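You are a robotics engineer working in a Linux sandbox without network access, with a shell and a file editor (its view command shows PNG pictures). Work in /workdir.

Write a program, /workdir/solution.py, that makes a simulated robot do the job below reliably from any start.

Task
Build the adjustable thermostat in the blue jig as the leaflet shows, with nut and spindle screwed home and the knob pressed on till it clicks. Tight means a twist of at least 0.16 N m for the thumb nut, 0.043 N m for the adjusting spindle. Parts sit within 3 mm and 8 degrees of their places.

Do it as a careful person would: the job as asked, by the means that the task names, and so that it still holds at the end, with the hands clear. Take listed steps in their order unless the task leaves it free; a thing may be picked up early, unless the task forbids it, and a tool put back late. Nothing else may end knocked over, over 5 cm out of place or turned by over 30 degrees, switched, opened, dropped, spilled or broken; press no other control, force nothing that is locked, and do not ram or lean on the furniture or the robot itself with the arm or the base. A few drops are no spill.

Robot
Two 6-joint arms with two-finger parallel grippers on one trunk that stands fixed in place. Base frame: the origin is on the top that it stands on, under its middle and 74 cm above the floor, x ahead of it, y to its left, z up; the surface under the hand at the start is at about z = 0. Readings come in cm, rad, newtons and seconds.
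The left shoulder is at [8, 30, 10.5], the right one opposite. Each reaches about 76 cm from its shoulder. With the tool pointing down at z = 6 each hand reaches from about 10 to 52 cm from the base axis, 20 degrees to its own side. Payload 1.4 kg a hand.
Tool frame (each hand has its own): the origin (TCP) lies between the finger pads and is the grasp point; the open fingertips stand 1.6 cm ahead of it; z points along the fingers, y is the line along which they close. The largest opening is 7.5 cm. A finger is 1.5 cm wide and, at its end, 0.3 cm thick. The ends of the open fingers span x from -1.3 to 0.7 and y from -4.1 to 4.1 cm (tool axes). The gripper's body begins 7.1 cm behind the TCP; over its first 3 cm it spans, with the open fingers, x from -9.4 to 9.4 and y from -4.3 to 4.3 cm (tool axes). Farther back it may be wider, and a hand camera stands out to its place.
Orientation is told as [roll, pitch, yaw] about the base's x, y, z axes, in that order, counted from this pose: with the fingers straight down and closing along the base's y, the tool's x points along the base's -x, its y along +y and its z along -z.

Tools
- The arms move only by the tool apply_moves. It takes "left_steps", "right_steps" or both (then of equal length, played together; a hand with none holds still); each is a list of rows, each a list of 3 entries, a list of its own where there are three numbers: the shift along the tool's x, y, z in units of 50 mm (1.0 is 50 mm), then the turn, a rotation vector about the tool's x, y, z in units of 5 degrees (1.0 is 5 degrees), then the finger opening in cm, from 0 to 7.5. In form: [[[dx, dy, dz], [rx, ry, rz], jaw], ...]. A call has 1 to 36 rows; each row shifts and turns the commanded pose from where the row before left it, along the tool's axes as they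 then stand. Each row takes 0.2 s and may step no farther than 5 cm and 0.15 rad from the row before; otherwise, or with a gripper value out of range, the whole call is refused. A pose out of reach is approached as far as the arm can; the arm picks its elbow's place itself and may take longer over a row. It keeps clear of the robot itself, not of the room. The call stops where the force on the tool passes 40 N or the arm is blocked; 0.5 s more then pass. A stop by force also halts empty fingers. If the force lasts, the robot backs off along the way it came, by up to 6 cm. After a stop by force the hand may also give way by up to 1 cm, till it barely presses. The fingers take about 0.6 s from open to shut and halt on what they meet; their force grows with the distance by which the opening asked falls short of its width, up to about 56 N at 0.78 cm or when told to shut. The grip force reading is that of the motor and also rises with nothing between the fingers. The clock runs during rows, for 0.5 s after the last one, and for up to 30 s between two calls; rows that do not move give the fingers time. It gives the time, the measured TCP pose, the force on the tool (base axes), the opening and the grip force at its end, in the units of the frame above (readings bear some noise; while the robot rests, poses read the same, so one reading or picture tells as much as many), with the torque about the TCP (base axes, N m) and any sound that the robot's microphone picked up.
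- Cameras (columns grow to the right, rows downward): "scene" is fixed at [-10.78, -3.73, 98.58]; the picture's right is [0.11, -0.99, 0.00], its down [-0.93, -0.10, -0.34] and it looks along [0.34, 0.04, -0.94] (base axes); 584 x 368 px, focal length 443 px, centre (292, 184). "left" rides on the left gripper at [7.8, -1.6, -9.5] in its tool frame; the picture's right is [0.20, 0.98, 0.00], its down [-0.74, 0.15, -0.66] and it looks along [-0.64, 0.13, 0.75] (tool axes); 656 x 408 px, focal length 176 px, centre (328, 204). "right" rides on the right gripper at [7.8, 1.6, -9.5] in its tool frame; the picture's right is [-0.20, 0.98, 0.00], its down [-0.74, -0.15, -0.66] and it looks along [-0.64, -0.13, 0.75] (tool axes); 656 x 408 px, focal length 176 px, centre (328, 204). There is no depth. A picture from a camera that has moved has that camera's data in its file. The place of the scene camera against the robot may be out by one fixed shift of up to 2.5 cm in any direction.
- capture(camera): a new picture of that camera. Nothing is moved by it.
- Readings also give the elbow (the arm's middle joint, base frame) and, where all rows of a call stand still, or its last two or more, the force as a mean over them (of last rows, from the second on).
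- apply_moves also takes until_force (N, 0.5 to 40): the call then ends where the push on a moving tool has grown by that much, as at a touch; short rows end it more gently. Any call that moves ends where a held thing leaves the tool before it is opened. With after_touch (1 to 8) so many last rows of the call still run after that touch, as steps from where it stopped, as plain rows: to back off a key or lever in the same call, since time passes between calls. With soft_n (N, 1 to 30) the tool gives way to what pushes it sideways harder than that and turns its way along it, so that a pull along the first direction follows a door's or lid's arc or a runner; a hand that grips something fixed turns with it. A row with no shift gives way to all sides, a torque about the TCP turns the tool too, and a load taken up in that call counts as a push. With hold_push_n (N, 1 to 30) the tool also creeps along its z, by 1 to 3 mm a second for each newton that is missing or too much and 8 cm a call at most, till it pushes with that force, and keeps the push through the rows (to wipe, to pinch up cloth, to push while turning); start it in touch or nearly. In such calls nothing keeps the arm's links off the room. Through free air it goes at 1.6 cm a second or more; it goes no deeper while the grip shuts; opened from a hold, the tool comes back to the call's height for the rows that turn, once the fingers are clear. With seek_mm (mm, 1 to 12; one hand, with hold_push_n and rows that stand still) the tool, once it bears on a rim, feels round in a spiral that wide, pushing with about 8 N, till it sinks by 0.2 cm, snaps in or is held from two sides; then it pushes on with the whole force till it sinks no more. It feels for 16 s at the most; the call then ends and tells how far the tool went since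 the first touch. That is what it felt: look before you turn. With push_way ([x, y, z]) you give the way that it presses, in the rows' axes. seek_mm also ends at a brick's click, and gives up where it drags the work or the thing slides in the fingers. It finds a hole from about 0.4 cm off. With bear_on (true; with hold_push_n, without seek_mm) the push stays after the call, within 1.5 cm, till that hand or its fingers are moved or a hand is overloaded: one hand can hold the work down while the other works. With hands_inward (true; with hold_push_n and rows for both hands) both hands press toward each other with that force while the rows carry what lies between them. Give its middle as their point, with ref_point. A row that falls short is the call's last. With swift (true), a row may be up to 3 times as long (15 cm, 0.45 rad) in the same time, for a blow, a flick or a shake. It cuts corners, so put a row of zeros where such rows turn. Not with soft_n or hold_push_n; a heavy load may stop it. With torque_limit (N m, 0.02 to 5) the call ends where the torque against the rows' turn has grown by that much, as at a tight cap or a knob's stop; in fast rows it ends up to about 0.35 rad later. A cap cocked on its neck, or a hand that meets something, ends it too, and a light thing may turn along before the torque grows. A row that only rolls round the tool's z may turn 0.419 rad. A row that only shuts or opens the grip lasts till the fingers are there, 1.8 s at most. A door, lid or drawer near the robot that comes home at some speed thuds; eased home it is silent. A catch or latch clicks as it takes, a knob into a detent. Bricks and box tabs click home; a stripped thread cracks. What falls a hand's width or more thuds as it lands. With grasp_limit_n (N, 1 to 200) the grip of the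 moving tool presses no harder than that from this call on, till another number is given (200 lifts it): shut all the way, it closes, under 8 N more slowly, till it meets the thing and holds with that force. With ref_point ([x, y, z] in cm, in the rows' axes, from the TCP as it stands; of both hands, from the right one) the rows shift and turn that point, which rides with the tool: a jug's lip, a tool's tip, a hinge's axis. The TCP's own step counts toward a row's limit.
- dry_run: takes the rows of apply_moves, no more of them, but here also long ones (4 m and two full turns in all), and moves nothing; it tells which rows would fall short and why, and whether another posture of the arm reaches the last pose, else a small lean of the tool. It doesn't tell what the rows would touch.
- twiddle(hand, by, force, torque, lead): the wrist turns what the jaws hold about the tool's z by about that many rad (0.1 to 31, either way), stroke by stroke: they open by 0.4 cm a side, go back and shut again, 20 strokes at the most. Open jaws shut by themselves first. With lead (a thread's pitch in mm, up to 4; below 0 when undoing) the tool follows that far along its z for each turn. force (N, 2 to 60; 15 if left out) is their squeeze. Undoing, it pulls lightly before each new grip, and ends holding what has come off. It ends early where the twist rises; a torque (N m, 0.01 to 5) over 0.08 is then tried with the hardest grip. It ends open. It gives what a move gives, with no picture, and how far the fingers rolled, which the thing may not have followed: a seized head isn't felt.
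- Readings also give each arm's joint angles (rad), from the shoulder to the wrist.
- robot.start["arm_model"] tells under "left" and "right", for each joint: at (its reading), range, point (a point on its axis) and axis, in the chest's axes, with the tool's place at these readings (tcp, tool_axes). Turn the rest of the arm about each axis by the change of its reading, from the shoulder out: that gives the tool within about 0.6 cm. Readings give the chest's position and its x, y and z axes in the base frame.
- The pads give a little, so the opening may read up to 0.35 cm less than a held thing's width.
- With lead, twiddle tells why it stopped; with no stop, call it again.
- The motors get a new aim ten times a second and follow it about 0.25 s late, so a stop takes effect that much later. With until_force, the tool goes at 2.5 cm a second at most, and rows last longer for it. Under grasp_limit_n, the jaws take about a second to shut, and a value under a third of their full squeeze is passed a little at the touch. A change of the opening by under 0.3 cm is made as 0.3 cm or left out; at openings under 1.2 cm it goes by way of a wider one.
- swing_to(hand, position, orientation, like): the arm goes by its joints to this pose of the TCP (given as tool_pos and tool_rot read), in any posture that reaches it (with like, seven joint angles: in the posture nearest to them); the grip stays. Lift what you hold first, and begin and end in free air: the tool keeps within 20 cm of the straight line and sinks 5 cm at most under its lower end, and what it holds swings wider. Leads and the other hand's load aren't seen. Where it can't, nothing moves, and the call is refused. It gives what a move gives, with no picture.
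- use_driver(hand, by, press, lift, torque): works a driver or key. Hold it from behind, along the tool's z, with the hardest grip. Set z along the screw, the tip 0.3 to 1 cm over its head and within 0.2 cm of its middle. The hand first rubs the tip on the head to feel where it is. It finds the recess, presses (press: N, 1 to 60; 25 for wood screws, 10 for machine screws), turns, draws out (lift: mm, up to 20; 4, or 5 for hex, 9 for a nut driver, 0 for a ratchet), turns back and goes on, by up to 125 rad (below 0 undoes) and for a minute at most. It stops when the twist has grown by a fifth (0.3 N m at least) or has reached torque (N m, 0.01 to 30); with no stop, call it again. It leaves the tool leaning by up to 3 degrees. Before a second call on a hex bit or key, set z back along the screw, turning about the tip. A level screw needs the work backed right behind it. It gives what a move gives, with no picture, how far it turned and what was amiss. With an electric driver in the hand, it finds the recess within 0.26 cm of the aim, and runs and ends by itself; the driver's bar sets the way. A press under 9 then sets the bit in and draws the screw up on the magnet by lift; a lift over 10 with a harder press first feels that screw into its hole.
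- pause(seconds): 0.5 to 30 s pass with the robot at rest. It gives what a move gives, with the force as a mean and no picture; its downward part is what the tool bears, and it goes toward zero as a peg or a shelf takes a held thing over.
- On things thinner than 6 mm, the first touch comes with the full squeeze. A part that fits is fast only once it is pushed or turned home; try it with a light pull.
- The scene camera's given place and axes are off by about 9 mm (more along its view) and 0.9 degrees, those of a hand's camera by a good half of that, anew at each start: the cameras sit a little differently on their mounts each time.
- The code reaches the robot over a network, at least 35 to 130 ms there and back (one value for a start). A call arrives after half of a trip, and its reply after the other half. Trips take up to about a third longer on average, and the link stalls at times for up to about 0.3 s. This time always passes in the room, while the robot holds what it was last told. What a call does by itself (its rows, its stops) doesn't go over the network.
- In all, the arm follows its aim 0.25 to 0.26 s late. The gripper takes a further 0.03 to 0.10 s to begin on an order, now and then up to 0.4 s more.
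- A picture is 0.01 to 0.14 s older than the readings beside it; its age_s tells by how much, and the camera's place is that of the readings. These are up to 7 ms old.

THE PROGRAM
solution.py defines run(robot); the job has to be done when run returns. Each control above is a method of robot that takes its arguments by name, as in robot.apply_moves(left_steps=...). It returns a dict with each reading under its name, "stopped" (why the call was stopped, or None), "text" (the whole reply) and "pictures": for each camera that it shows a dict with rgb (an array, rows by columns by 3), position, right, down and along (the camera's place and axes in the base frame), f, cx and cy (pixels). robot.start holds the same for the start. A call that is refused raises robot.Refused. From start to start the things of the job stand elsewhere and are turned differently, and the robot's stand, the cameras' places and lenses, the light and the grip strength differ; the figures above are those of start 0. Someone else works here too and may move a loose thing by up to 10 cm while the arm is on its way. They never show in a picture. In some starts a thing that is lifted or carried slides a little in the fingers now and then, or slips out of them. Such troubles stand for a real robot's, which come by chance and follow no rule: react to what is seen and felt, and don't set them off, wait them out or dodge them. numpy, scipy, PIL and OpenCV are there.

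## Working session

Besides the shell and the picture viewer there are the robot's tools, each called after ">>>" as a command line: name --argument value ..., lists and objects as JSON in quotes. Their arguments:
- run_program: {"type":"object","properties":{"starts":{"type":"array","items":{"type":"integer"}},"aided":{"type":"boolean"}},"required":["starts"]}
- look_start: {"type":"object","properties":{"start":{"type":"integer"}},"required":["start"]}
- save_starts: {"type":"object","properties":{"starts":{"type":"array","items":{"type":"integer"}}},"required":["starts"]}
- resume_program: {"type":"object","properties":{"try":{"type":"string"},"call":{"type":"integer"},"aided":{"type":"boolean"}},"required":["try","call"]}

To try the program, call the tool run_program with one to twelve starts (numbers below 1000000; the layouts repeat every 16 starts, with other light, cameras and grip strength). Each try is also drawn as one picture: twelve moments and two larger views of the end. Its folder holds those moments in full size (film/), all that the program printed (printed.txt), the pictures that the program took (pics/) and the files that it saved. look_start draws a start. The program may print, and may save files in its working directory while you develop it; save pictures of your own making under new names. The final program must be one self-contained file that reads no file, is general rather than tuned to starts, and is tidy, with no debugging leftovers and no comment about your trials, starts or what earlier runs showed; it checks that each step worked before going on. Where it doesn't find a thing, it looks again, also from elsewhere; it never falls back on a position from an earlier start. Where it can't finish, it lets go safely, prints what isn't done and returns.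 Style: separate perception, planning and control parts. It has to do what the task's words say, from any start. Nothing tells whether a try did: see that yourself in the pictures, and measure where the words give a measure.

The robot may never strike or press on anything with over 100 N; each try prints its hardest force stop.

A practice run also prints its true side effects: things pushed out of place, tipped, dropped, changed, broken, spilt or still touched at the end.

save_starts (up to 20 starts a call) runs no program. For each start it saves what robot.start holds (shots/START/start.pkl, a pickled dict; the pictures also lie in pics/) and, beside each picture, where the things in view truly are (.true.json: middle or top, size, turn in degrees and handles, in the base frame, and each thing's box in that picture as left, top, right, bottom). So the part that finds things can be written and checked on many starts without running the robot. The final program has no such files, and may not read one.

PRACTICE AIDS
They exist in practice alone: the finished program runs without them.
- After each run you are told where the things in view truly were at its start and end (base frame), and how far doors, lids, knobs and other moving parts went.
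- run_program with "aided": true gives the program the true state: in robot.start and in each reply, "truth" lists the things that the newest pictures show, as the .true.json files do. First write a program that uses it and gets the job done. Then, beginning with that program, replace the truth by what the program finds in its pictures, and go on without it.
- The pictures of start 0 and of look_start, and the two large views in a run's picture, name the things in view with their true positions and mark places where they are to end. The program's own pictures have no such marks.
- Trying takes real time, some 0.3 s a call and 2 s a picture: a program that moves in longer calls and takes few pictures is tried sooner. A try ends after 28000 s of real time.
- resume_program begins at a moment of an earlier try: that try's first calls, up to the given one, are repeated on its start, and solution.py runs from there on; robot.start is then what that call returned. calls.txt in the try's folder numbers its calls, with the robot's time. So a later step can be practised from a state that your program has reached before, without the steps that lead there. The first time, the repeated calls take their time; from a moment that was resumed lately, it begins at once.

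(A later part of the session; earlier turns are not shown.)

```bash
cd /workdir && cat src/a_geometry.py src/b_models.py
```

```text
"""Builds the adjustable thermostat in the blue jig.

Lengths are in cm, angles in rad, forces in N.  The file has four parts:
geometry (poses and solid models), perception (finding and measuring things in
pictures), control (moving the soft arms exactly) and planning (what to do).
"""
import collections
import contextlib
import copy
import functools
import itertools

import cv2
import numpy as np
from scipy.spatial import cKDTree
from scipy.spatial.transform import Rotation
from scipy.special import ndtr

# =============================================================================
# Geometry: poses
# =============================================================================

UP = np.array([0.0, 0.0, 1.0])
TOOL_DOWN = np.diag([-1.0, 1.0, -1.0])


def unit(v):
    v = np.asarray(v, float)
    return v / np.maximum(np.linalg.norm(v, axis=-1, keepdims=True), 1e-12)


def turn(vector):
    """Rotation matrix of a rotation vector."""
    return cv2.Rodrigues(np.asarray(vector, float))[0]


def turn_of(matrix):
    """Rotation vector of a rotation matrix."""
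    return Rotation.from_matrix(matrix).as_rotvec()


def pose(place=(0, 0, 0), rotation=None):
    """4x4 pose from a place and a rotation matrix, rotation vector or yaw."""
    result = np.eye(4)
    result[:3, 3] = place
    if rotation is not None:
        rotation = np.asarray(rotation, float)
        if rotation.ndim == 0:
            rotation = rotation * UP
        result[:3, :3] = rotation if rotation.ndim == 2 else turn(rotation)
    return result


def inverse(t):
    return pose(-t[:3, :3].T @ t[:3, 3], t[:3, :3].T)


def carry(t, points):
    return np.asarray(points, float) @ t[:3, :3].T + t[:3, 3]


def carry_all(poses, points):
    return points @ np.swapaxes(poses[..., :3, :3], -1, -2) + poses[..., None, :3, 3]


def twist_between(a, b):
    """Shift and turn, in the axes of a, that lead from pose a to pose b."""
    step = inverse(a) @ b
    return np.r_[step[:3, 3], turn_of(step[:3, :3])]


def twist_rates(t):
    """The twist of a frame that rides at this pose on another, for each unit of the other's twist."""
    rates = np.eye(6)
    rates[:3, 3:] = np.cross(np.eye(3), t[:3, 3]).T
    return np.kron(np.eye(2), t[:3, :3].T) @ rates


def yaw_of(t):
    return np.arctan2(t[1, 0], t[0, 0])


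def tilt_of(t):
    return np.arccos(np.clip(t[2, 2], -1, 1))


def wrap(angle, period=2 * np.pi):
    return (angle + period / 2) % period - period / 2


# =============================================================================
# Geometry: solid models
# =============================================================================

class Prism:
    """A convex piece along z, with holes that reach down from its top."""
    SIDES = 16

    def __init__(self, low, high, paint=None, holes=(), corners=None, centre=None, radii=None):
        self.low, self.high, self.paint, self.holes = low, high, paint, holes
        self.corners = None if corners is None else np.array(corners, float)
        self.centre = None if centre is None else np.array(centre, float)
        self.radii = radii

    def slope(self):
        return (self.radii[0] - self.radii[1]) / (self.high - self.low)

    def planes(self, as_hole=False):
        """Rows (normal, offset) with normal . p <= offset inside."""
        rows = [[0, 0, 1, self.high], [0, 0, -1, -self.low]]
        if self.corners is not None:
            for a, b in zip(self.corners, np.roll(self.corners, -1, 0)):
                normal = unit([b[1] - a[1], a[0] - b[0]])
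                rows.append([*normal, 0, normal @ a])
            return np.array(rows)
        shrink = 1.0 if as_hole else np.cos(np.pi / self.SIDES)
        for angle in np.arange(self.SIDES) * 2 * np.pi / self.SIDES:
            normal = np.array([np.cos(angle), np.sin(angle)])
            slope = self.slope() * shrink
            rows.append([*normal, slope, normal @ self.centre + self.radii[0] * shrink + slope * self.low])
        return np.array(rows)

    def edges(self, step, as_hole=False):
        """Rows (point, tangent, normal of one face, normal of the other)."""
        rows = []
        side = -1.0 if as_hole else 1.0

        def shares(length):
            count = max(2, int(length / step + 0.637))
            return (np.arange(count) + 0.5) / count

        def add(points, tangent, first, second):
            rows.append(np.hstack(np.broadcast_arrays(points, tangent, first, second)))

        for level, (z, cap) in enumerate(((self.low, -UP), (self.high, UP))):
            if self.corners is None:
                angle = 2 * np.pi * shares(2 * np.pi * self.radii[level])
                out = np.c_[np.cos(angle), np.sin(angle), 0 * angle]
                add(np.r_[self.centre, z] + self.radii[level] * out, np.cross(UP, out), cap,
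                    side * unit(out + self.slope() * UP))
                continue
            for a, b in zip(self.corners, np.roll(self.corners, -1, 0)):
                along = np.r_[b - a, 0]
                add(np.r_[a, z] + shares(np.linalg.norm(along))[:, None] * along, unit(along), cap,
                    side * np.cross(unit(along), UP))
        if self.corners is not None:
            normals = side * self.planes()[2:, :3]
            height = self.high - self.low
            for i, corner in enumerate(self.corners):
                add(np.r_[corner, self.low] + shares(height)[:, None] * height * UP, UP, normals[i], normals[i - 1])
        return np.vstack(rows)

    def outline(self, eye, step):
        """Points, tangents and normals on the two lines where a round side turns away from the eye."""
        count = max(1, int((self.high - self.low) / step + 0.637))
        share = (np.arange(count) + 0.5) / count
        z = self.low + share * (self.high - self.low)
        radius = self.radii[0] + share * (self.radii[1] - self.radii[0])
        towards = eye[:2] - self.centre
        cosine = (radius[0] - self.slope() * (eye[2] - z[0])) / max(np.linalg.norm(towards), 1e-6)
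        if abs(cosine) >= 1:
            return np.zeros((0, 9))
        rows = []
        for angle in np.arctan2(towards[1], towards[0]) + np.array([1, -1]) * np.arccos(cosine):
            out = np.array([np.cos(angle), np.sin(angle), 0])
            points = np.r_[self.centre, 0] + radius[:, None] * out + z[:, None] * UP
            rows.append(np.hstack(np.broadcast_arrays(points, unit(UP - self.slope() * out),
                                                      unit(out + self.slope() * UP))))
        return np.vstack(rows)


class Hull:
    """A convex piece given by its corners and its faces (lists of corner numbers)."""
    holes, radii = (), None

    def __init__(self, corners, faces, paint=None):
        self.corners, self.faces, self.paint = np.array(corners, float), faces, paint

    def planes(self):
        rows = []
        for face in self.faces:
            points = self.corners[list(face)]
            normal = np.linalg.svd(points - points.mean(0))[2][2]
            normal *= np.sign(normal @ (points.mean(0) - self.corners.mean(0)))
            rows.append([*normal, (points @ normal).min()])
        return np.array(rows)

    def edges(self, step):
        rows, normals = [], self.planes()[:, :3]
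        for i, j in itertools.combinations(range(len(self.faces)), 2):
            shared = sorted(set(self.faces[i]) & set(self.faces[j]))
            if len(shared) == 2:
                a, b = self.corners[shared]
                count = max(2, int(np.linalg.norm(b - a) / step + 0.637))
                points = a + ((np.arange(count) + 0.5) / count)[:, None] * (b - a)
                rows.append(np.hstack(np.broadcast_arrays(points, unit(b - a), normals[i], normals[j])))
        return np.vstack(rows)


def block(x0, x1, y0, y1, low, high, paint=None, holes=()):
    return Prism(low, high, paint, holes, corners=[(x0, y0), (x1, y0), (x1, y1), (x0, y1)])


def square(x, y, half, low, high, paint=None, holes=()):
    return block(x - half, x + half, y - half, y + half, low, high, paint, holes)


def disc(x, y, radius, low, high, paint=None, holes=(), top=None):
    return Prism(low, high, paint, holes, centre=(x, y), radii=(radius, radius if top is None else top))


def taper(x0, x1, half0, half1, low, high, paint=None):
    return Prism(low, high, paint, corners=[(x0, -half0), (x1, -half1), (x1, half1), (x0, half0)])


def ray_span(planes, eye, rays):
    """Where rays from the eye enter and leave a convex piece, in ray lengths."""
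    speed = rays @ planes[:, :3].T
    speed[np.abs(speed) < 1e-9] = 1e-9
    at = (planes[:, 3] - planes[:, :3] @ eye) / speed
    return np.where(speed < 0, at, -np.inf).max(1), np.where(speed > 0, at, np.inf).min(1)


class Shape:
    """A rigid thing made of convex pieces: gives its edges and what rays hit."""

    def __init__(self, pieces, step=0.08):
        self.pieces, self.step = pieces, step
        self.planes = [piece.planes() for piece in pieces]
        self.hole_planes = [[hole.planes(True) for hole in piece.holes] for piece in pieces]
        for holes in itertools.chain(*self.hole_planes):
            holes[:2, 3] += 1e-3
        rows, self.balls = [], []
        for piece in pieces:
            own = piece.edges(step)
            middle = (own[:, :3].min(0) + own[:, :3].max(0)) / 2
            self.balls.append((middle, np.linalg.norm(own[:, :3] - middle, axis=1).max() + step))
            rows.append(np.vstack([own] + [hole.edges(step, True) for hole in piece.holes]))
        self.edges = np.vstack(rows)
        self.edges = self.edges[self._real_edges(self.edges)]
        self.box = np.array([self.edges[:, :3].min(0), self.edges[:, :3].max(0)])
        self.middle = self.box.mean(0)
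        self.radius = np.linalg.norm(self.edges[:, :3] - self.middle, axis=1).max()

    def contains(self, points, margin=0.0):
        def within(planes, slack):
            return (points @ planes[:, :3].T <= planes[:, 3] + slack).all(1)
        result = np.zeros(len(points), bool)
        for planes, holes in zip(self.planes, self.hole_planes):
            inside = within(planes, margin)
            for hole in holes:
                inside &= ~within(hole, -margin)
            result |= inside
        return result

    def _real_edges(self, rows):
        """Drops the edges along which two pieces join flush."""
        point, first, second = rows[:, :3], rows[:, 6:9], rows[:, 9:12]
        beside_first = self.contains(point + 0.04 * first - 0.04 * second)
        beside_second = self.contains(point - 0.04 * first + 0.04 * second)
        beyond = self.contains(point + 0.04 * first + 0.04 * second)
        return ~(beside_first ^ beside_second) | (beyond & ~(beside_first & beside_second))

    def cast(self, eye, rays):
        """Distance along each unit ray to the first hit (inf: none), and the piece hit."""
        nearest, which = np.full(len(rays), np.inf), np.full(len(rays), -1)
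        for number, (middle, radius) in enumerate(self.balls):
            towards = middle - eye
            near = np.flatnonzero((rays @ towards) ** 2 > towards @ towards - radius ** 2)
            if not len(near):
                continue
            enter, leave = ray_span(self.planes[number], eye, rays[near])
            for hole in self.hole_planes[number]:
                hole_in, hole_out = ray_span(hole, eye, rays[near])
                enter = np.where((hole_in <= enter) & (enter < hole_out), hole_out, enter)
            hit = (enter < leave) & (enter > 0) & (enter < nearest[near])
            nearest[near[hit]], which[near[hit]] = enter[hit], number
        return nearest, which

    def contour(self, eye):
        """Edge samples that face the eye: rows (point, tangent, outward normal), and whether
        each lies on the outline (True) or on a crease between two visible faces."""
        towards = eye - self.edges[:, :3]
        first = (towards * self.edges[:, 6:9]).sum(1) > 0
        second = (towards * self.edges[:, 9:12]).sum(1) > 0
        shown = first | second
        hidden_face = np.where(first[:, None], self.edges[:, 9:12], self.edges[:, 6:9])
        sides = [piece.outline(eye, self.step) for piece in self.pieces if piece.radii is not None]
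        rows = np.vstack([np.c_[self.edges[:, :6], hidden_face][shown]] + sides)
        return rows, np.r_[(first ^ second)[shown], np.ones(len(rows) - shown.sum(), bool)]

    def distance(self, points, within):
        """A lower bound of each point's distance from the solid; holes count as filled."""
        result = np.full(len(points), float(within))
        for planes, (middle, radius) in zip(self.planes, self.balls):
            near = np.flatnonzero(((points - middle) ** 2).sum(1) < (radius + within) ** 2)
            if len(near):
                lengths = np.linalg.norm(planes[:, :3], axis=1)
                result[near] = np.minimum(result[near], ((points[near] @ planes[:, :3].T - planes[:, 3]) / lengths).max(1))
        return result
from a_geometry import *
# =============================================================================
# Geometry: the kit and the hand
# =============================================================================
# The fixtures' x runs to the robot's right, their y away from it.  A part's z
# is its axis in the finished thermostat, and its x points from stud to post.

PLATE = 0.12          # thickness of the three blades
SPACER = 0.62         # height of a ceramic spacer
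JIG_FLOOR = 1.9       # height of the pocket's floor
STUD_X, STUD_TOP, PAD_TOP, POST_TOP = -2.1, 4.2, 0.5, 2.76
CUP_X, CUP_TOP, BUSH_X, BUSH_TOP = 4.1, 0.7, 2.8, 0.7
BOARD_TOP, PEG_SEAT, RAIL_TOP, RACK_FLOOR = 1.6, 2.4, 1.4, 0.48
BOARD_PEGS = ((-4.4, -6.0), (0.0, -6.0), (4.4, -6.0), (-4.4, -1.2), (4.4, -1.2))
SPINDLE_HOLE = (4.4, 3.6)
TIP, TIP_NEAR, TIP_FAR = 1.6, 0.74, -0.37      # the finger's end, in the tool frame


def screws(x, y, z):
    return [disc(side * x, y, 0.345, z, z + 0.04, "screw") for side in (1, -1)]


def peg(x, y, seat, spigot):
    return [disc(x, y, seat, BOARD_TOP, PEG_SEAT, "green"), disc(x, y, spigot, PEG_SEAT, 2.66, "green")]


def blade(paint, hole, arm, tail=None):
    pieces = [square(0, 0, 0.9, 0, PLATE, paint, [square(0, 0, hole, 0, PLATE)]), taper(0.9, *arm, 0, PLATE, paint)]
    return pieces + ([taper(-3.0, -0.9, tail, tail, 0, PLATE, paint)] if tail else [])


def annulus(paint, radius, bore, height):
    return [disc(0, 0, radius, 0, height, paint, [disc(0, 0, bore, 0, height)])]


def finger(side):
    """One finger; y counts from its pad.  Sections are (z, near x, far x, inner y, outer y)."""
    sections = ((TIP, TIP_NEAR, TIP_FAR, 0.0, 0.28), (-1.1, 0.75, -2.78, 0.067, 0.75),
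                (-5.47, 0.75, -6.0, 0.356, 2.57), (-6.1, 0.75, -7.7, 0.42, 2.58))
    rings = [[(near, side * inner, z), (far, side * inner, z), (far, side * outer, z), (near, side * outer, z)]
             for z, near, far, inner, outer in sections]
    faces = [(0, 1, 2, 3), (4, 5, 6, 7), (0, 1, 5, 4), (1, 2, 6, 5), (2, 3, 7, 6), (3, 0, 4, 7)]
    return Shape([Hull(a + b, faces, "hand") for a, b in zip(rings, rings[1:])], 0.15)


SHAPES = {name: Shape(pieces, step) for name, step, pieces in (
    ("jig", 0.12, [block(-6.3, 6.3, -2.6, 2.6, 0, 2.19, "blue", [block(-3.765, 3.765, -1.16, 1.16, JIG_FLOOR, 2.19)]),
                   disc(-4.3, -1.9, 0.49, 2.19, 2.21, "white"), *screws(5.41, 0, 2.19)]),
    ("board", 0.15, [block(-6.6, 6.6, -8.2, 8.2, 0, BOARD_TOP, "green",
                           [square(-4.4, 3.6, 0.475, 0.6, BOARD_TOP), disc(*SPINDLE_HOLE, 0.345, 0.6, BOARD_TOP),
                            disc(0, -1.1, 0.26, 0.9, BOARD_TOP)]),
                     *(piece for place in BOARD_PEGS[:3] for piece in peg(*place, 0.845, 0.565)),
                     *peg(*BOARD_PEGS[3], 0.5, 0.23), *peg(*BOARD_PEGS[4], 0.7, 0.25), *screws(5.6, 7.22, BOARD_TOP)]),
    ("rack", 0.15, [block(-4.4, 4.4, -8.8, 8.8, 0, RACK_FLOOR, "green"), *screws(3.6, 0, RACK_FLOOR),
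                    *(block(x - 0.2, x + 0.2, -8.6, 8.6, RACK_FLOOR, RAIL_TOP - 0.02, "green") for x in (-1.5, 1.5))]),
    ("bracket", 0.08, [block(-3.7, 3.7, -1.1, 1.1, 0, 0.29, "steel"), block(-3.2, 0.58, -1.0, 1.0, 0.29, PAD_TOP, "steel"),
                       square(STUD_X, 0, 0.245, PAD_TOP, 2.9, "steel"), disc(STUD_X, 0, 0.25, 2.9, 4.02, "steel"),
                       disc(STUD_X, 0, 0.25, 4.02, STUD_TOP - 0.03, "steel", top=0.15),
                       block(2.96, 3.65, -0.6, 0.6, 0.29, POST_TOP, "steel"), disc(3.3, 0, 0.2, POST_TOP, 3.29, "steel"),
                       disc(3.3, 0, 0.2, 3.29, 3.44, "steel", top=0.11)]),
    ("bimetal", 0.08, blade("zinc", 0.3, (4.6, 0.65, 0.55))
     + [disc(CUP_X, 0, 0.4, PLATE, CUP_TOP, "zinc", [disc(CUP_X, 0, 0.28, 0.2, CUP_TOP)])]),
    ("copper", 0.08, blade("copper", 0.473, (3.5, 0.455, 0.352), 0.325) + [disc(3.1, 0, 0.2, PLATE, 0.39, "steel")]),
    ("brass", 0.08, blade("brass", 0.473, (4.4, 0.455, 0.26), 0.405)),
    ("bridge", 0.08, [block(-1.0, 6.0, -0.9, 0.9, 0, 0.19, "steel",
                            [square(0, 0, 0.3, 0, 0.19), disc(5.4, 0, 0.25, 0, 0.19), disc(BUSH_X, 0, 0.33, 0, 0.19)]),
                      disc(BUSH_X, 0, 0.65, 0.19, BUSH_TOP, "brass", [disc(BUSH_X, 0, 0.41, 0.19, BUSH_TOP)])]),
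    ("spacer", 0.08, annulus("white", 1.105, 0.665, SPACER)),
    ("washer", 0.06, annulus("steel", 0.705, 0.32, 0.17)),
    ("ring", 0.08, annulus("red", 1.21, 0.39, 0.42)),
    ("nut", 0.08, [disc(0, 0, 0.6, 0, 0.3, "brass", [disc(0, 0, 0.3, 0, 0.3)]),
                   disc(0, 0, 1.19, 0.3, 1.19, "brass", [disc(0, 0, 0.3, 0.3, 1.19)])]),
    ("pin", 0.05, [disc(0, 0, 0.198, 0, 1.27, "white")]),
    ("tube", 0.06, [square(0, 0, 0.425, 0, 2.08, "white", [square(0, 0, 0.286, 0, 2.08)])]),
    ("knob", 0.08, [disc(0, 0, 1.28, 0, 1.4, "black"), disc(0, 0, 1.28, 1.4, 1.7, "table", top=1.06)]),      # its top shines
    ("spindle", 0.08, [disc(0, 0, 0.28, 0, 1.0, "steel"), disc(0, 0, 0.5, 1.0, 2.0, "steel"),
                       disc(0, 0, 0.9, 2.0, 3.0, "steel"), disc(0, 0, 0.3, 3.0, 4.5, "steel"),
                       disc(0, 0, 0.3, 4.5, 4.68, "steel", top=0.15)]),
    ("palm", 2.0, [block(-9.6, 1.0, -6.3, 6.3, -7.6, -6.1, "hand"), block(-9.4, 0.4, -4.7, 4.7, -10.2, -7.6, "hand"),
                   disc(-4.5, 0, 3.3, -20.0, -10.2, "hand")]),
    ("stalk", 1.5, [block(6.9, 9.9, -3.0, 3.0, -12.0, -8.8, "hand"), block(-1.0, 6.9, -2.0, 2.0, -16.0, -10.5, "hand")]),
    ("leaflet", 3.0, [Hull([(x, y, z) for x in (-21.5, 21.5) for y, z in ((0, 0), (13.0, 27.0), (20.0, 0))],
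                           [(0, 1, 2), (3, 4, 5), (0, 1, 4, 3), (1, 2, 5, 4), (2, 0, 3, 5)], "white")]),
    ("link", 3.0, [disc(0, 0, 4.2, -3.0, 30.0, "hand")]),
    ("foot", 3.0, [block(-5.0, 6.0, -5.5, 5.5, 0, 14.0, "hand")]),
    ("trunk", 3.0, [disc(0, 0, 5.0, 0, 4.5, "hand"), disc(0, 0, 4.0, 4.5, 60.0, "hand")]),
)}
FINGERS = (finger(1), finger(-1))
ATTITUDES = {"upright": (0, 0, 0), "lying": (0, np.pi / 2, 0), "flipped": (np.pi, 0, 0)}
ROUND = ("spacer", "washer", "ring", "nut", "pin", "knob", "spindle")
```

```bash
cd /workdir && cat src/c_fit.py
```

```text
from b_models import *
# =============================================================================
# Perception: what is known, and how well
# =============================================================================

def spread(shift, angle):
    """Covariance of a pose that is off by about so much along and about its axes."""
    return np.diag(np.r_[np.broadcast_to(shift, 3), np.broadcast_to(angle, 3)] ** 2)


class Frame:
    """A pose relative to a parent frame, and the solid that rides on it."""

    def __init__(self, local, parent=None, shape=None, name=""):
        self.local, self.parent, self.shape, self.name = np.array(local, float), parent, shape, name
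        self.slots = None

    @property
    def world(self):
        return self.local if self.parent is None else self.parent.world @ self.local

    @property
    def place(self):
        return self.world[:3, 3]

    @property
    def middle(self):
        return carry(self.world, self.shape.middle)

    def chain(self):
        return [self] + (self.parent.chain() if self.parent else [])

    def put(self, world, parent=None):
        self.parent, self.local = parent, world if parent is None else inverse(parent.world) @ world

    def nudge(self, twist):
        self.local = self.local @ pose(twist[:3], twist[3:])


class Numbers:
    """Unknown numbers that are estimated along with the frames."""

    def __init__(self, values):
        self.local, self.parent, self.slots = np.array(values, float), None, None

    def nudge(self, step):
        self.local = self.local + step


class Belief:
    """The joint Gaussian error of all frames and numbers (a Kalman filter)."""

    def __init__(self):
        self.members, self.covariance = [], np.zeros((0, 0))

    def reset(self, member, covariance, axes=None):
        """Forgets how the member was known; from now on it is as uncertain as given."""
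        if member.slots is None:
            member.slots = len(self.covariance) + np.arange(len(covariance))
            self.covariance = np.pad(self.covariance, (0, len(covariance)))
            self.members.append(member)
        self.covariance[member.slots] = self.covariance[:, member.slots] = 0
        self.widen(member, covariance, axes)
        return member

    def widen(self, member, covariance, axes=None):
        """Adds uncertainty, given in the member's own axes or in others."""
        if axes is not None:
            into = np.kron(np.eye(2), member.world[:3, :3].T @ axes)
            covariance = into @ covariance @ into.T
        self.covariance[np.ix_(member.slots, member.slots)] += covariance

    def mix(self, member, own_share, other, other_share):
        """The member's error becomes a linear blend of itself and another member's."""
        for matrix in (self.covariance, self.covariance.T):
            matrix[member.slots] = own_share * matrix[member.slots] + other_share @ matrix[other.slots]

    def of(self, member):
        return self.covariance[np.ix_(member.slots, member.slots)]

    def snapshot(self):
        return self.covariance.copy(), [(member.local, member.parent) for member in self.members]

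    def restore(self, snapshot):
        self.covariance = np.pad(snapshot[0], (0, len(self.covariance) - len(snapshot[0])))
        for member, (local, parent) in zip(self.members, snapshot[1]):
            member.local, member.parent = local, parent


# =============================================================================
# Perception: pictures
# =============================================================================

HUES = ((0.17, 0.29, 0.54), (0.20, 0.48, 0.32), (0.51, 0.39, 0.10), (0.60, 0.27, 0.13), (0.66, 0.18, 0.16),
        (0.34, 0.335, 0.325))
TINTS = ("blue", "green", "brass", "copper", "red", "light", "dark", "black", "pale")
TINT_OF = {**{name: number for number, name in enumerate(TINTS)}, "white": 5, "steel": 5, "zinc": 5}
LIGHT, DARK, BLACK, PALE = 5, 6, 7, 8


def tint_maps(rgb, even_out=False):
    """How much each pixel looks like each of the tints (0 to 255), with the table as the measure of grey.

    `even_out` discounts wide patches of glare and shade, for all tints but the pale one."""
    rgb = np.float32(rgb)
    few = rgb[::4, ::4].reshape(-1, 3)
    plain = few[(np.ptp(few, axis=1) < 0.3 * few.max(1)) & (few.max(1) > 40) & (few.max(1) < 175)]
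    table = np.median(plain, axis=0) if len(plain) > 50 else np.full(3, 85.0)
    balanced = cv2.GaussianBlur(rgb, (0, 0), 0.6) * np.float32(table.mean() / table)
    total = balanced.sum(2, keepdims=True)
    hue = (balanced + 3) / (total + 9)
    hues = np.float32(HUES)
    likeness = (2 * hue @ hues.T - (hues ** 2).sum(1)) / 0.006
    likeness = np.exp(likeness - likeness.max(2, keepdims=True))
    likeness /= likeness.sum(2, keepdims=True)
    brightness, grey = total / np.float32(table.sum()), likeness[..., 5:]
    pale = np.clip((brightness - 1.4) / 0.5, 0, 1)
    if even_out:
        levels = np.where((grey > 0.5) & (brightness > 0.45), np.minimum(brightness, 1.7), 1.0)[2::4, 2::4]
        levels = cv2.medianBlur(np.uint8(100 * levels), 25)
        brightness = brightness / cv2.resize(np.float32(levels) / 100, rgb.shape[1::-1])[..., None]
    light, black = np.clip((brightness - 1.25) / 0.5, 0, 1), np.clip((0.55 - brightness) / 0.25, 0, 1)
    maps = np.concatenate([likeness[..., :5], grey * light, grey * (1 - light - black), grey * black, pale], -1)
    return np.uint8(np.rint(255 * maps))


def camera_pose(picture):
    """Where the robot takes the picture's camera to be."""
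    axes = np.transpose([picture["right"], picture["down"], picture["along"]])
    return pose(picture["position"], Rotation.from_matrix(axes).as_matrix())


class View:
    """A picture and the frame of its camera (x right, y down, z along the view)."""
    solids = ()      # the robot as it stood then, if it has moved on

    def __init__(self, picture, camera):
        self.camera, self.focal = camera, picture["f"]
        self.centre = np.array([picture["cx"], picture["cy"]]) - 0.5
        self.rgb = picture["rgb"]
        self.size = np.array(self.rgb.shape[1::-1])

    def tints(self):
        return tint_maps(self.rgb)

    def ridges(self):
        """How much each pixel looks like an edge (0 to 1), for normals in eight directions."""
        smooth = cv2.GaussianBlur(np.float32(self.rgb), (0, 0), 0.7)
        x, y = (cv2.Sobel(smooth, -1, *order, scale=0.25) for order in ((1, 0), (0, 1)))
        slopes = np.stack([np.linalg.norm(x * np.cos(a) + y * np.sin(a), axis=2) for a in np.arange(8) * np.pi / 8], -1)
        steepest = cv2.dilate(slopes.max(2), np.ones((3, 3), np.uint8))[..., None]
        return np.minimum(slopes / 12, 1) * (slopes / (steepest + 1e-3)) ** 2

    def freeze(self, robot_solids):
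        """Makes the view stay valid after the robot has moved on."""
        self.camera = Frame(self.camera.world)
        self.solids = [Frame(inverse(self.camera.world) @ solid.world, self.camera, solid.shape) for solid in robot_solids]
        return self

    def project(self, points):
        local = carry(inverse(self.camera.world), points)
        return self.centre + self.focal * local[..., :2] / np.maximum(local[..., 2:], 1e-3), local[..., 2]

    def rays(self, pixels):
        flat = (np.asarray(pixels, float) - self.centre) / self.focal
        return unit(np.concatenate([flat, np.ones_like(flat[..., :1])], -1)) @ self.camera.world[:3, :3].T

    def onto_level(self, pixels, z):
        rays, eye = self.rays(pixels), self.camera.place
        return eye + rays * ((z - eye[2]) / np.minimum(rays[..., 2], -1e-3))[..., None]

    def holds(self, pixels, border=3):
        return ((pixels > border) & (pixels < self.size - 1 - border)).all(-1)

    def colours(self, pixels):
        """Interpolated colours along rows of pixels."""
        if not pixels.size:
            return np.zeros(pixels.shape[:2] + (3,), np.float32)
        return cv2.remap(np.float32(self.rgb), np.float32(pixels), None, cv2.INTER_LINEAR, borderMode=cv2.BORDER_REPLICATE)


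def first_hits(bodies, eye, rays):
    """Distance to the first body along each unit ray, the body's number and the piece's."""
    nearest, body_hit, piece_hit = np.full(len(rays), np.inf), np.full(len(rays), -1), np.full(len(rays), -1)
    for number, body in enumerate(bodies):
        towards = body.middle - eye
        beyond = towards @ towards - (body.shape.radius + 0.1) ** 2
        near = np.flatnonzero(rays @ towards > (np.sqrt(beyond) if beyond > 0 else -np.inf))
        if len(near):
            back = inverse(body.world)
            distance, piece = body.shape.cast(carry(back, eye), rays[near] @ back[:3, :3].T)
            closer = distance < nearest[near]
            hit = near[closer]
            nearest[hit], body_hit[hit], piece_hit[hit] = distance[closer], number, piece[closer]
    return nearest, body_hit, piece_hit


def paints_along(bodies, eye, rays):
    _, body, piece = first_hits(bodies, eye, rays)
    paints = [bodies[b].shape.pieces[p].paint if b >= 0 else "table" for b, p in zip(body, piece)]
    return np.array(paints, dtype="U8")


# =============================================================================
# Perception: fitting solid models to pictures
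# =============================================================================

EDGE_TRUST = 0.15     # neighbouring edge samples share their errors, so each counts for less
FINE_REACH = 1.3      # pixels within which the last step of a fit looks for an edge
TINT_REACH = 3.5      # farther off than this, edges are told apart by their tints


class Contour:
    """The visible edge samples of some bodies in one view."""

    def __init__(self, view, bodies, others=(), spacing=1.5):
        self.view, self.bodies = view, bodies
        eye = view.camera.place
        parts = [body.shape.contour(carry(inverse(body.world), eye)) for body in bodies]
        self.rows, self.outline = (np.concatenate([part[k] for part in parts]) for k in (0, 1))
        self.body = np.repeat(np.arange(len(bodies)), [len(part[0]) for part in parts])
        self.update()
        share = np.minimum(self.stretch * np.array([body.shape.step for body in bodies])[self.body] / spacing, 1)
        self._keep(view.holds(self.pixels) & (self.depth > 1.5) & (np.diff(np.floor(np.cumsum(share)), prepend=0) > 0))
        everything = [*bodies, *(body for body in others if body not in bodies), *view.solids]
        beside = view.rays(self.pixels + 0.3 * self.normals * self.outline[:, None])
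        self._keep(first_hits(everything, eye, beside)[0] > np.linalg.norm(self.points - eye, axis=1) - 0.1)
        self._rate(everything)

    def _keep(self, chosen):
        self.rows, self.body, self.outline = self.rows[chosen], self.body[chosen], self.outline[chosen]
        self.update()

    def update(self):
        """Projects the samples with the present poses."""
        poses = np.array([body.world for body in self.bodies])[self.body]
        turned = np.einsum("nij,nkj->nki", poses[:, :3, :3], self.rows.reshape(-1, 3, 3))
        self.points = turned[:, 0] + poses[:, :3, 3]
        self.pixels, self.depth = self.view.project(self.points)
        along = (self.view.project(self.points + 0.01 * turned[:, 1])[0] - self.pixels) * 100
        self.stretch = np.linalg.norm(along, axis=1)
        self.normals = unit(along[:, ::-1] * [1, -1])
        outward = self.view.project(self.points + 0.01 * turned[:, 2])[0] - self.pixels
        self.normals *= np.where((outward * self.normals).sum(1) < 0, -1, 1)[:, None]

    def _rate(self, everything):
        """Notes for each sample how near the next edge lies and which paints it parts."""
        view, eye = self.view, self.view.camera.place
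        self.crowd = np.full(len(self.pixels), 9.0)
        if len(self.pixels):
            pairs = cKDTree(self.pixels).query_pairs(3.0, output_type="ndarray")
            for i, j in (pairs.T, pairs.T[::-1]):
                offset = self.pixels[j] - self.pixels[i]
                across = np.abs((offset * self.normals[i]).sum(1))
                near = (across > 0.5) & ((offset ** 2).sum(1) - across ** 2 < 1.2)
                np.minimum.at(self.crowd, i[near], across[near])
        inner, outer = (paints_along(everything, eye, view.rays(self.pixels + side * self.normals))
                        for side in (-0.7, 0.7))
        self.clear = inner != outer
        self.inner, self.outer = (np.array([TINT_OF.get(paint, DARK) for paint in side], int) for side in (inner, outer))
        own_hand = np.array([body.shape in FINGERS for body in self.bodies])[self.body]
        self.on_finger = own_hand & self.clear
        self.usable = np.where(own_hand, self.clear, inner != "hand")

    def pixel_rates(self, frames):
        """Pixels that each sample moves along its normal for each unit of each frame's twist."""
        view = self.view
        flat = (self.pixels - view.centre) / view.focal
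        pull = np.c_[self.normals, -(self.normals * flat).sum(1)] * (view.focal / self.depth)[:, None]
        pull = pull @ view.camera.world[:3, :3].T
        rates, chains = np.zeros((len(pull), 6 * len(frames))), [body.chain() for body in self.bodies]
        for k, frame in enumerate(frames):
            sign = (np.array([frame in chain for chain in chains], float) - (frame in view.camera.chain()))[self.body]
            moved, t = np.flatnonzero(sign), frame.world
            both = np.c_[pull[moved] @ t[:3, :3], np.cross(self.points[moved] - t[:3, 3], pull[moved]) @ t[:3, :3]]
            rates[moved, 6 * k:6 * k + 6] = sign[moved, None] * both
        return rates

    def _line(self, chosen, steps):
        return self.pixels[chosen, None] + steps[None, :, None] * self.normals[chosen, None]

    def _sharp_edges(self, chosen, reach):
        """Offset along the normal to the likeliest change of colour, and its contrast."""
        steps = np.arange(-np.ceil(reach.max() * 2) - 3, np.ceil(reach.max() * 2) + 4) / 2
        line, sideways = self._line(chosen, steps), self.normals[chosen, None, ::-1] * [1, -1]
        profile = sum(self.view.colours(line + k * sideways) for k in (-0.7, 0, 0.7)) / 3
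        slope = np.linalg.norm(profile[:, 4:] + profile[:, 3:-1] - profile[:, 1:-3] - profile[:, :-4], axis=2) / 2
        steps = steps[2:-2]
        peaks = (slope[:, 1:-1] >= slope[:, :-2]) & (slope[:, 1:-1] > slope[:, 2:])
        merit = peaks * np.sqrt(slope[:, 1:-1]) * np.exp(-0.5 * (steps[1:-1] / (0.7 * reach[:, None])) ** 2)
        best, each = merit.argmax(1) + 1, np.arange(len(slope))
        before, top, after = slope[each, best - 1], slope[each, best], slope[each, best + 1]
        between = np.clip(0.5 * (before - after) / np.minimum(before - 2 * top + after, -1e-6), -1, 1)
        return steps[best] + 0.5 * between, top * (merit.max(1) > 0)

    def _tint_edges(self, chosen, reach):
        """Offset along the normal to the likeliest change from the inner tint to the outer one."""
        steps = np.arange(-int(reach.max()) - 3, int(reach.max()) + 4)
        x, y = np.clip(np.rint(self._line(chosen, steps)).astype(int), 0, self.view.size - 1).transpose(2, 0, 1)
        tints, finger = self.view.tints, self.on_finger[chosen, None]

        def share_of(tint):
            tint = tint[chosen, None]
            shaded = (tint == DARK) & (self.inner[chosen, None] != BLACK)
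            return tints[y, x, tint] / 255 + shaded * tints[y, x, BLACK] / 255
        inner = share_of(self.inner)
        outer = np.where(finger, 1 - inner, share_of(self.outer))
        falls, rises = (p[:, :-5] + p[:, 1:-4] - p[:, 4:-1] - p[:, 5:] for p in (inner, -outer))
        change, steps = np.minimum(falls, rises + 0.5) / 2, steps[:-5] + 2.5
        best = (change * np.exp(-0.5 * (steps / (0.8 * reach[:, None])) ** 2)).argmax(1)
        top = np.maximum(change[np.arange(len(best)), best], 0)
        share = (np.abs(steps - steps[best, None]) < 3.5) * np.maximum(change - 0.5 * top[:, None], 0) + 1e-9
        return (share * steps).sum(1) / share.sum(1), 40 * top * (top > 0.3)

    def measure(self, reach):
        """Looks for each sample's edge within so many pixels."""
        self.reach = reach = np.broadcast_to(reach, len(self.pixels))
        self.offsets, self.contrast = np.zeros((2, len(self.pixels)))
        far = (reach > TINT_REACH) & ((self.inner != self.outer) | self.on_finger)
        for chosen, finder in ((reach <= TINT_REACH, self._sharp_edges), (far, self._tint_edges)):
            chosen = np.flatnonzero(chosen & self.usable)
            if len(chosen):
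                self.offsets[chosen], self.contrast[chosen] = finder(chosen, reach[chosen])

    def weights(self, misses):
        variance = np.where(self.clear, 0.25, 0.6) ** 2 + 18 / np.maximum(self.contrast, 0.1) ** 2
        variance += np.where(self.crowd < 2.6, np.where(self.clear, 0.35, 1.5), 0) ** 2 + (0.2 * (self.reach - 1.2)) ** 2
        return EDGE_TRUST * (self.contrast > 0) / variance / (1 + (misses / (0.45 * self.reach)) ** 2) ** 2

    def support(self, body, poses):
        """How many of the body's clear samples would lie on edges, were it at each of these poses."""
        own = np.flatnonzero((self.body == self.bodies.index(body)) & self.clear & self.usable)
        stride = len(own) // 90 + 1
        own, view = own[::stride], self.view
        x, y = np.clip(np.rint(view.project(carry_all(poses, self.rows[own, :3]))[0]).astype(int), 0, view.size - 1).T
        ways = np.rint(np.arctan2(self.normals[own, 1], self.normals[own, 0]) * 8 / np.pi).astype(int) % 8
        return stride * view.ridges[y.T, x.T, ways].sum(1)

    def tally(self, bodies):
        """How many of the bodies' clear samples lie on an edge, and how many there are."""
        own = np.array([body in bodies for body in self.bodies])[self.body] & self.clear & self.usable
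        return np.array([(own & (np.abs(self.offsets) < 0.8) & (self.contrast > 9)).sum(), own.sum()])


class Fit:
    """Moves the uncertain frames till the models' edges lie on those in the pictures.

    `sightings` are pairs (view, bodies); `others` only hide things.  With `only`, all
    other frames count as exact and the belief is left as it was."""

    def __init__(self, belief, sightings, others=(), only=None, widest=40.0):
        chains = [frame for view, bodies in sightings for body in (view.camera, *bodies) for frame in body.chain()]
        self.frames = frames = only or [frame for frame in dict.fromkeys(chains) if frame.slots is not None]
        slots = np.concatenate([frame.slots for frame in frames])
        prior, starts = belief.covariance[np.ix_(slots, slots)], [frame.local for frame in frames]
        moved, cap, drift, fine_rounds = np.zeros(len(slots)), None, np.inf, 0
        while fine_rounds < 2:
            if drift > 1.0:
                self.contours, drift = [Contour(view, bodies, others) for view, bodies in sightings], 0.0
            rates = [contour.pixel_rates(frames) for contour in self.contours]
            reaches = [FINE_REACH + 2.5 * np.sqrt(np.maximum(((r @ prior) * r).sum(1), 0)) for r in rates]
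            cap = min(widest, max(r.max(initial=0) for r in reaches)) if cap is None else 0.68 * cap
            cap = max(cap, FINE_REACH)
            fine_rounds += cap == FINE_REACH
            for contour, reach in zip(self.contours, reaches):
                contour.measure(np.minimum(reach, cap))
            step = np.zeros(len(slots))
            for _ in range(3):
                normal, right = np.zeros_like(prior), np.zeros(len(slots))
                for contour, r in zip(self.contours, rates):
                    weighted = r.T * contour.weights(contour.offsets - r @ step)
                    normal, right = normal + weighted @ r, right + weighted @ contour.offsets
                gain = np.linalg.inv(np.eye(len(slots)) + normal @ prior)
                pull = gain @ (right + normal @ moved)
                step = prior @ pull - moved
            moved += step
            for k, (frame, start) in enumerate(zip(frames, starts)):
                frame.local = start
                frame.nudge(moved[6 * k:6 * k + 6])
            for contour in self.contours:
                contour.update()
            drift += max(np.abs(r @ step).max(initial=0) for r in rates)
        for contour in self.contours:
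            contour.measure(1.5)
        self.moved = dict(zip(frames, moved.reshape(-1, 6)))
        if not only:
            links = belief.covariance[:, slots]
            for member in belief.members:
                if member not in frames:
                    member.nudge(links[member.slots] @ pull)
            shrunk = belief.covariance - links @ gain @ normal @ links.T
            belief.covariance = (shrunk + shrunk.T) / 2

    def seen(self, *bodies):
        """How many clear edge samples of the bodies the pictures should show."""
        return sum(contour.tally(bodies)[1] for contour in self.contours)

    def match(self, *bodies):
        """The share of those that they do show."""
        return sum(contour.tally(bodies)[0] for contour in self.contours) / max(self.seen(*bodies), 1)
```

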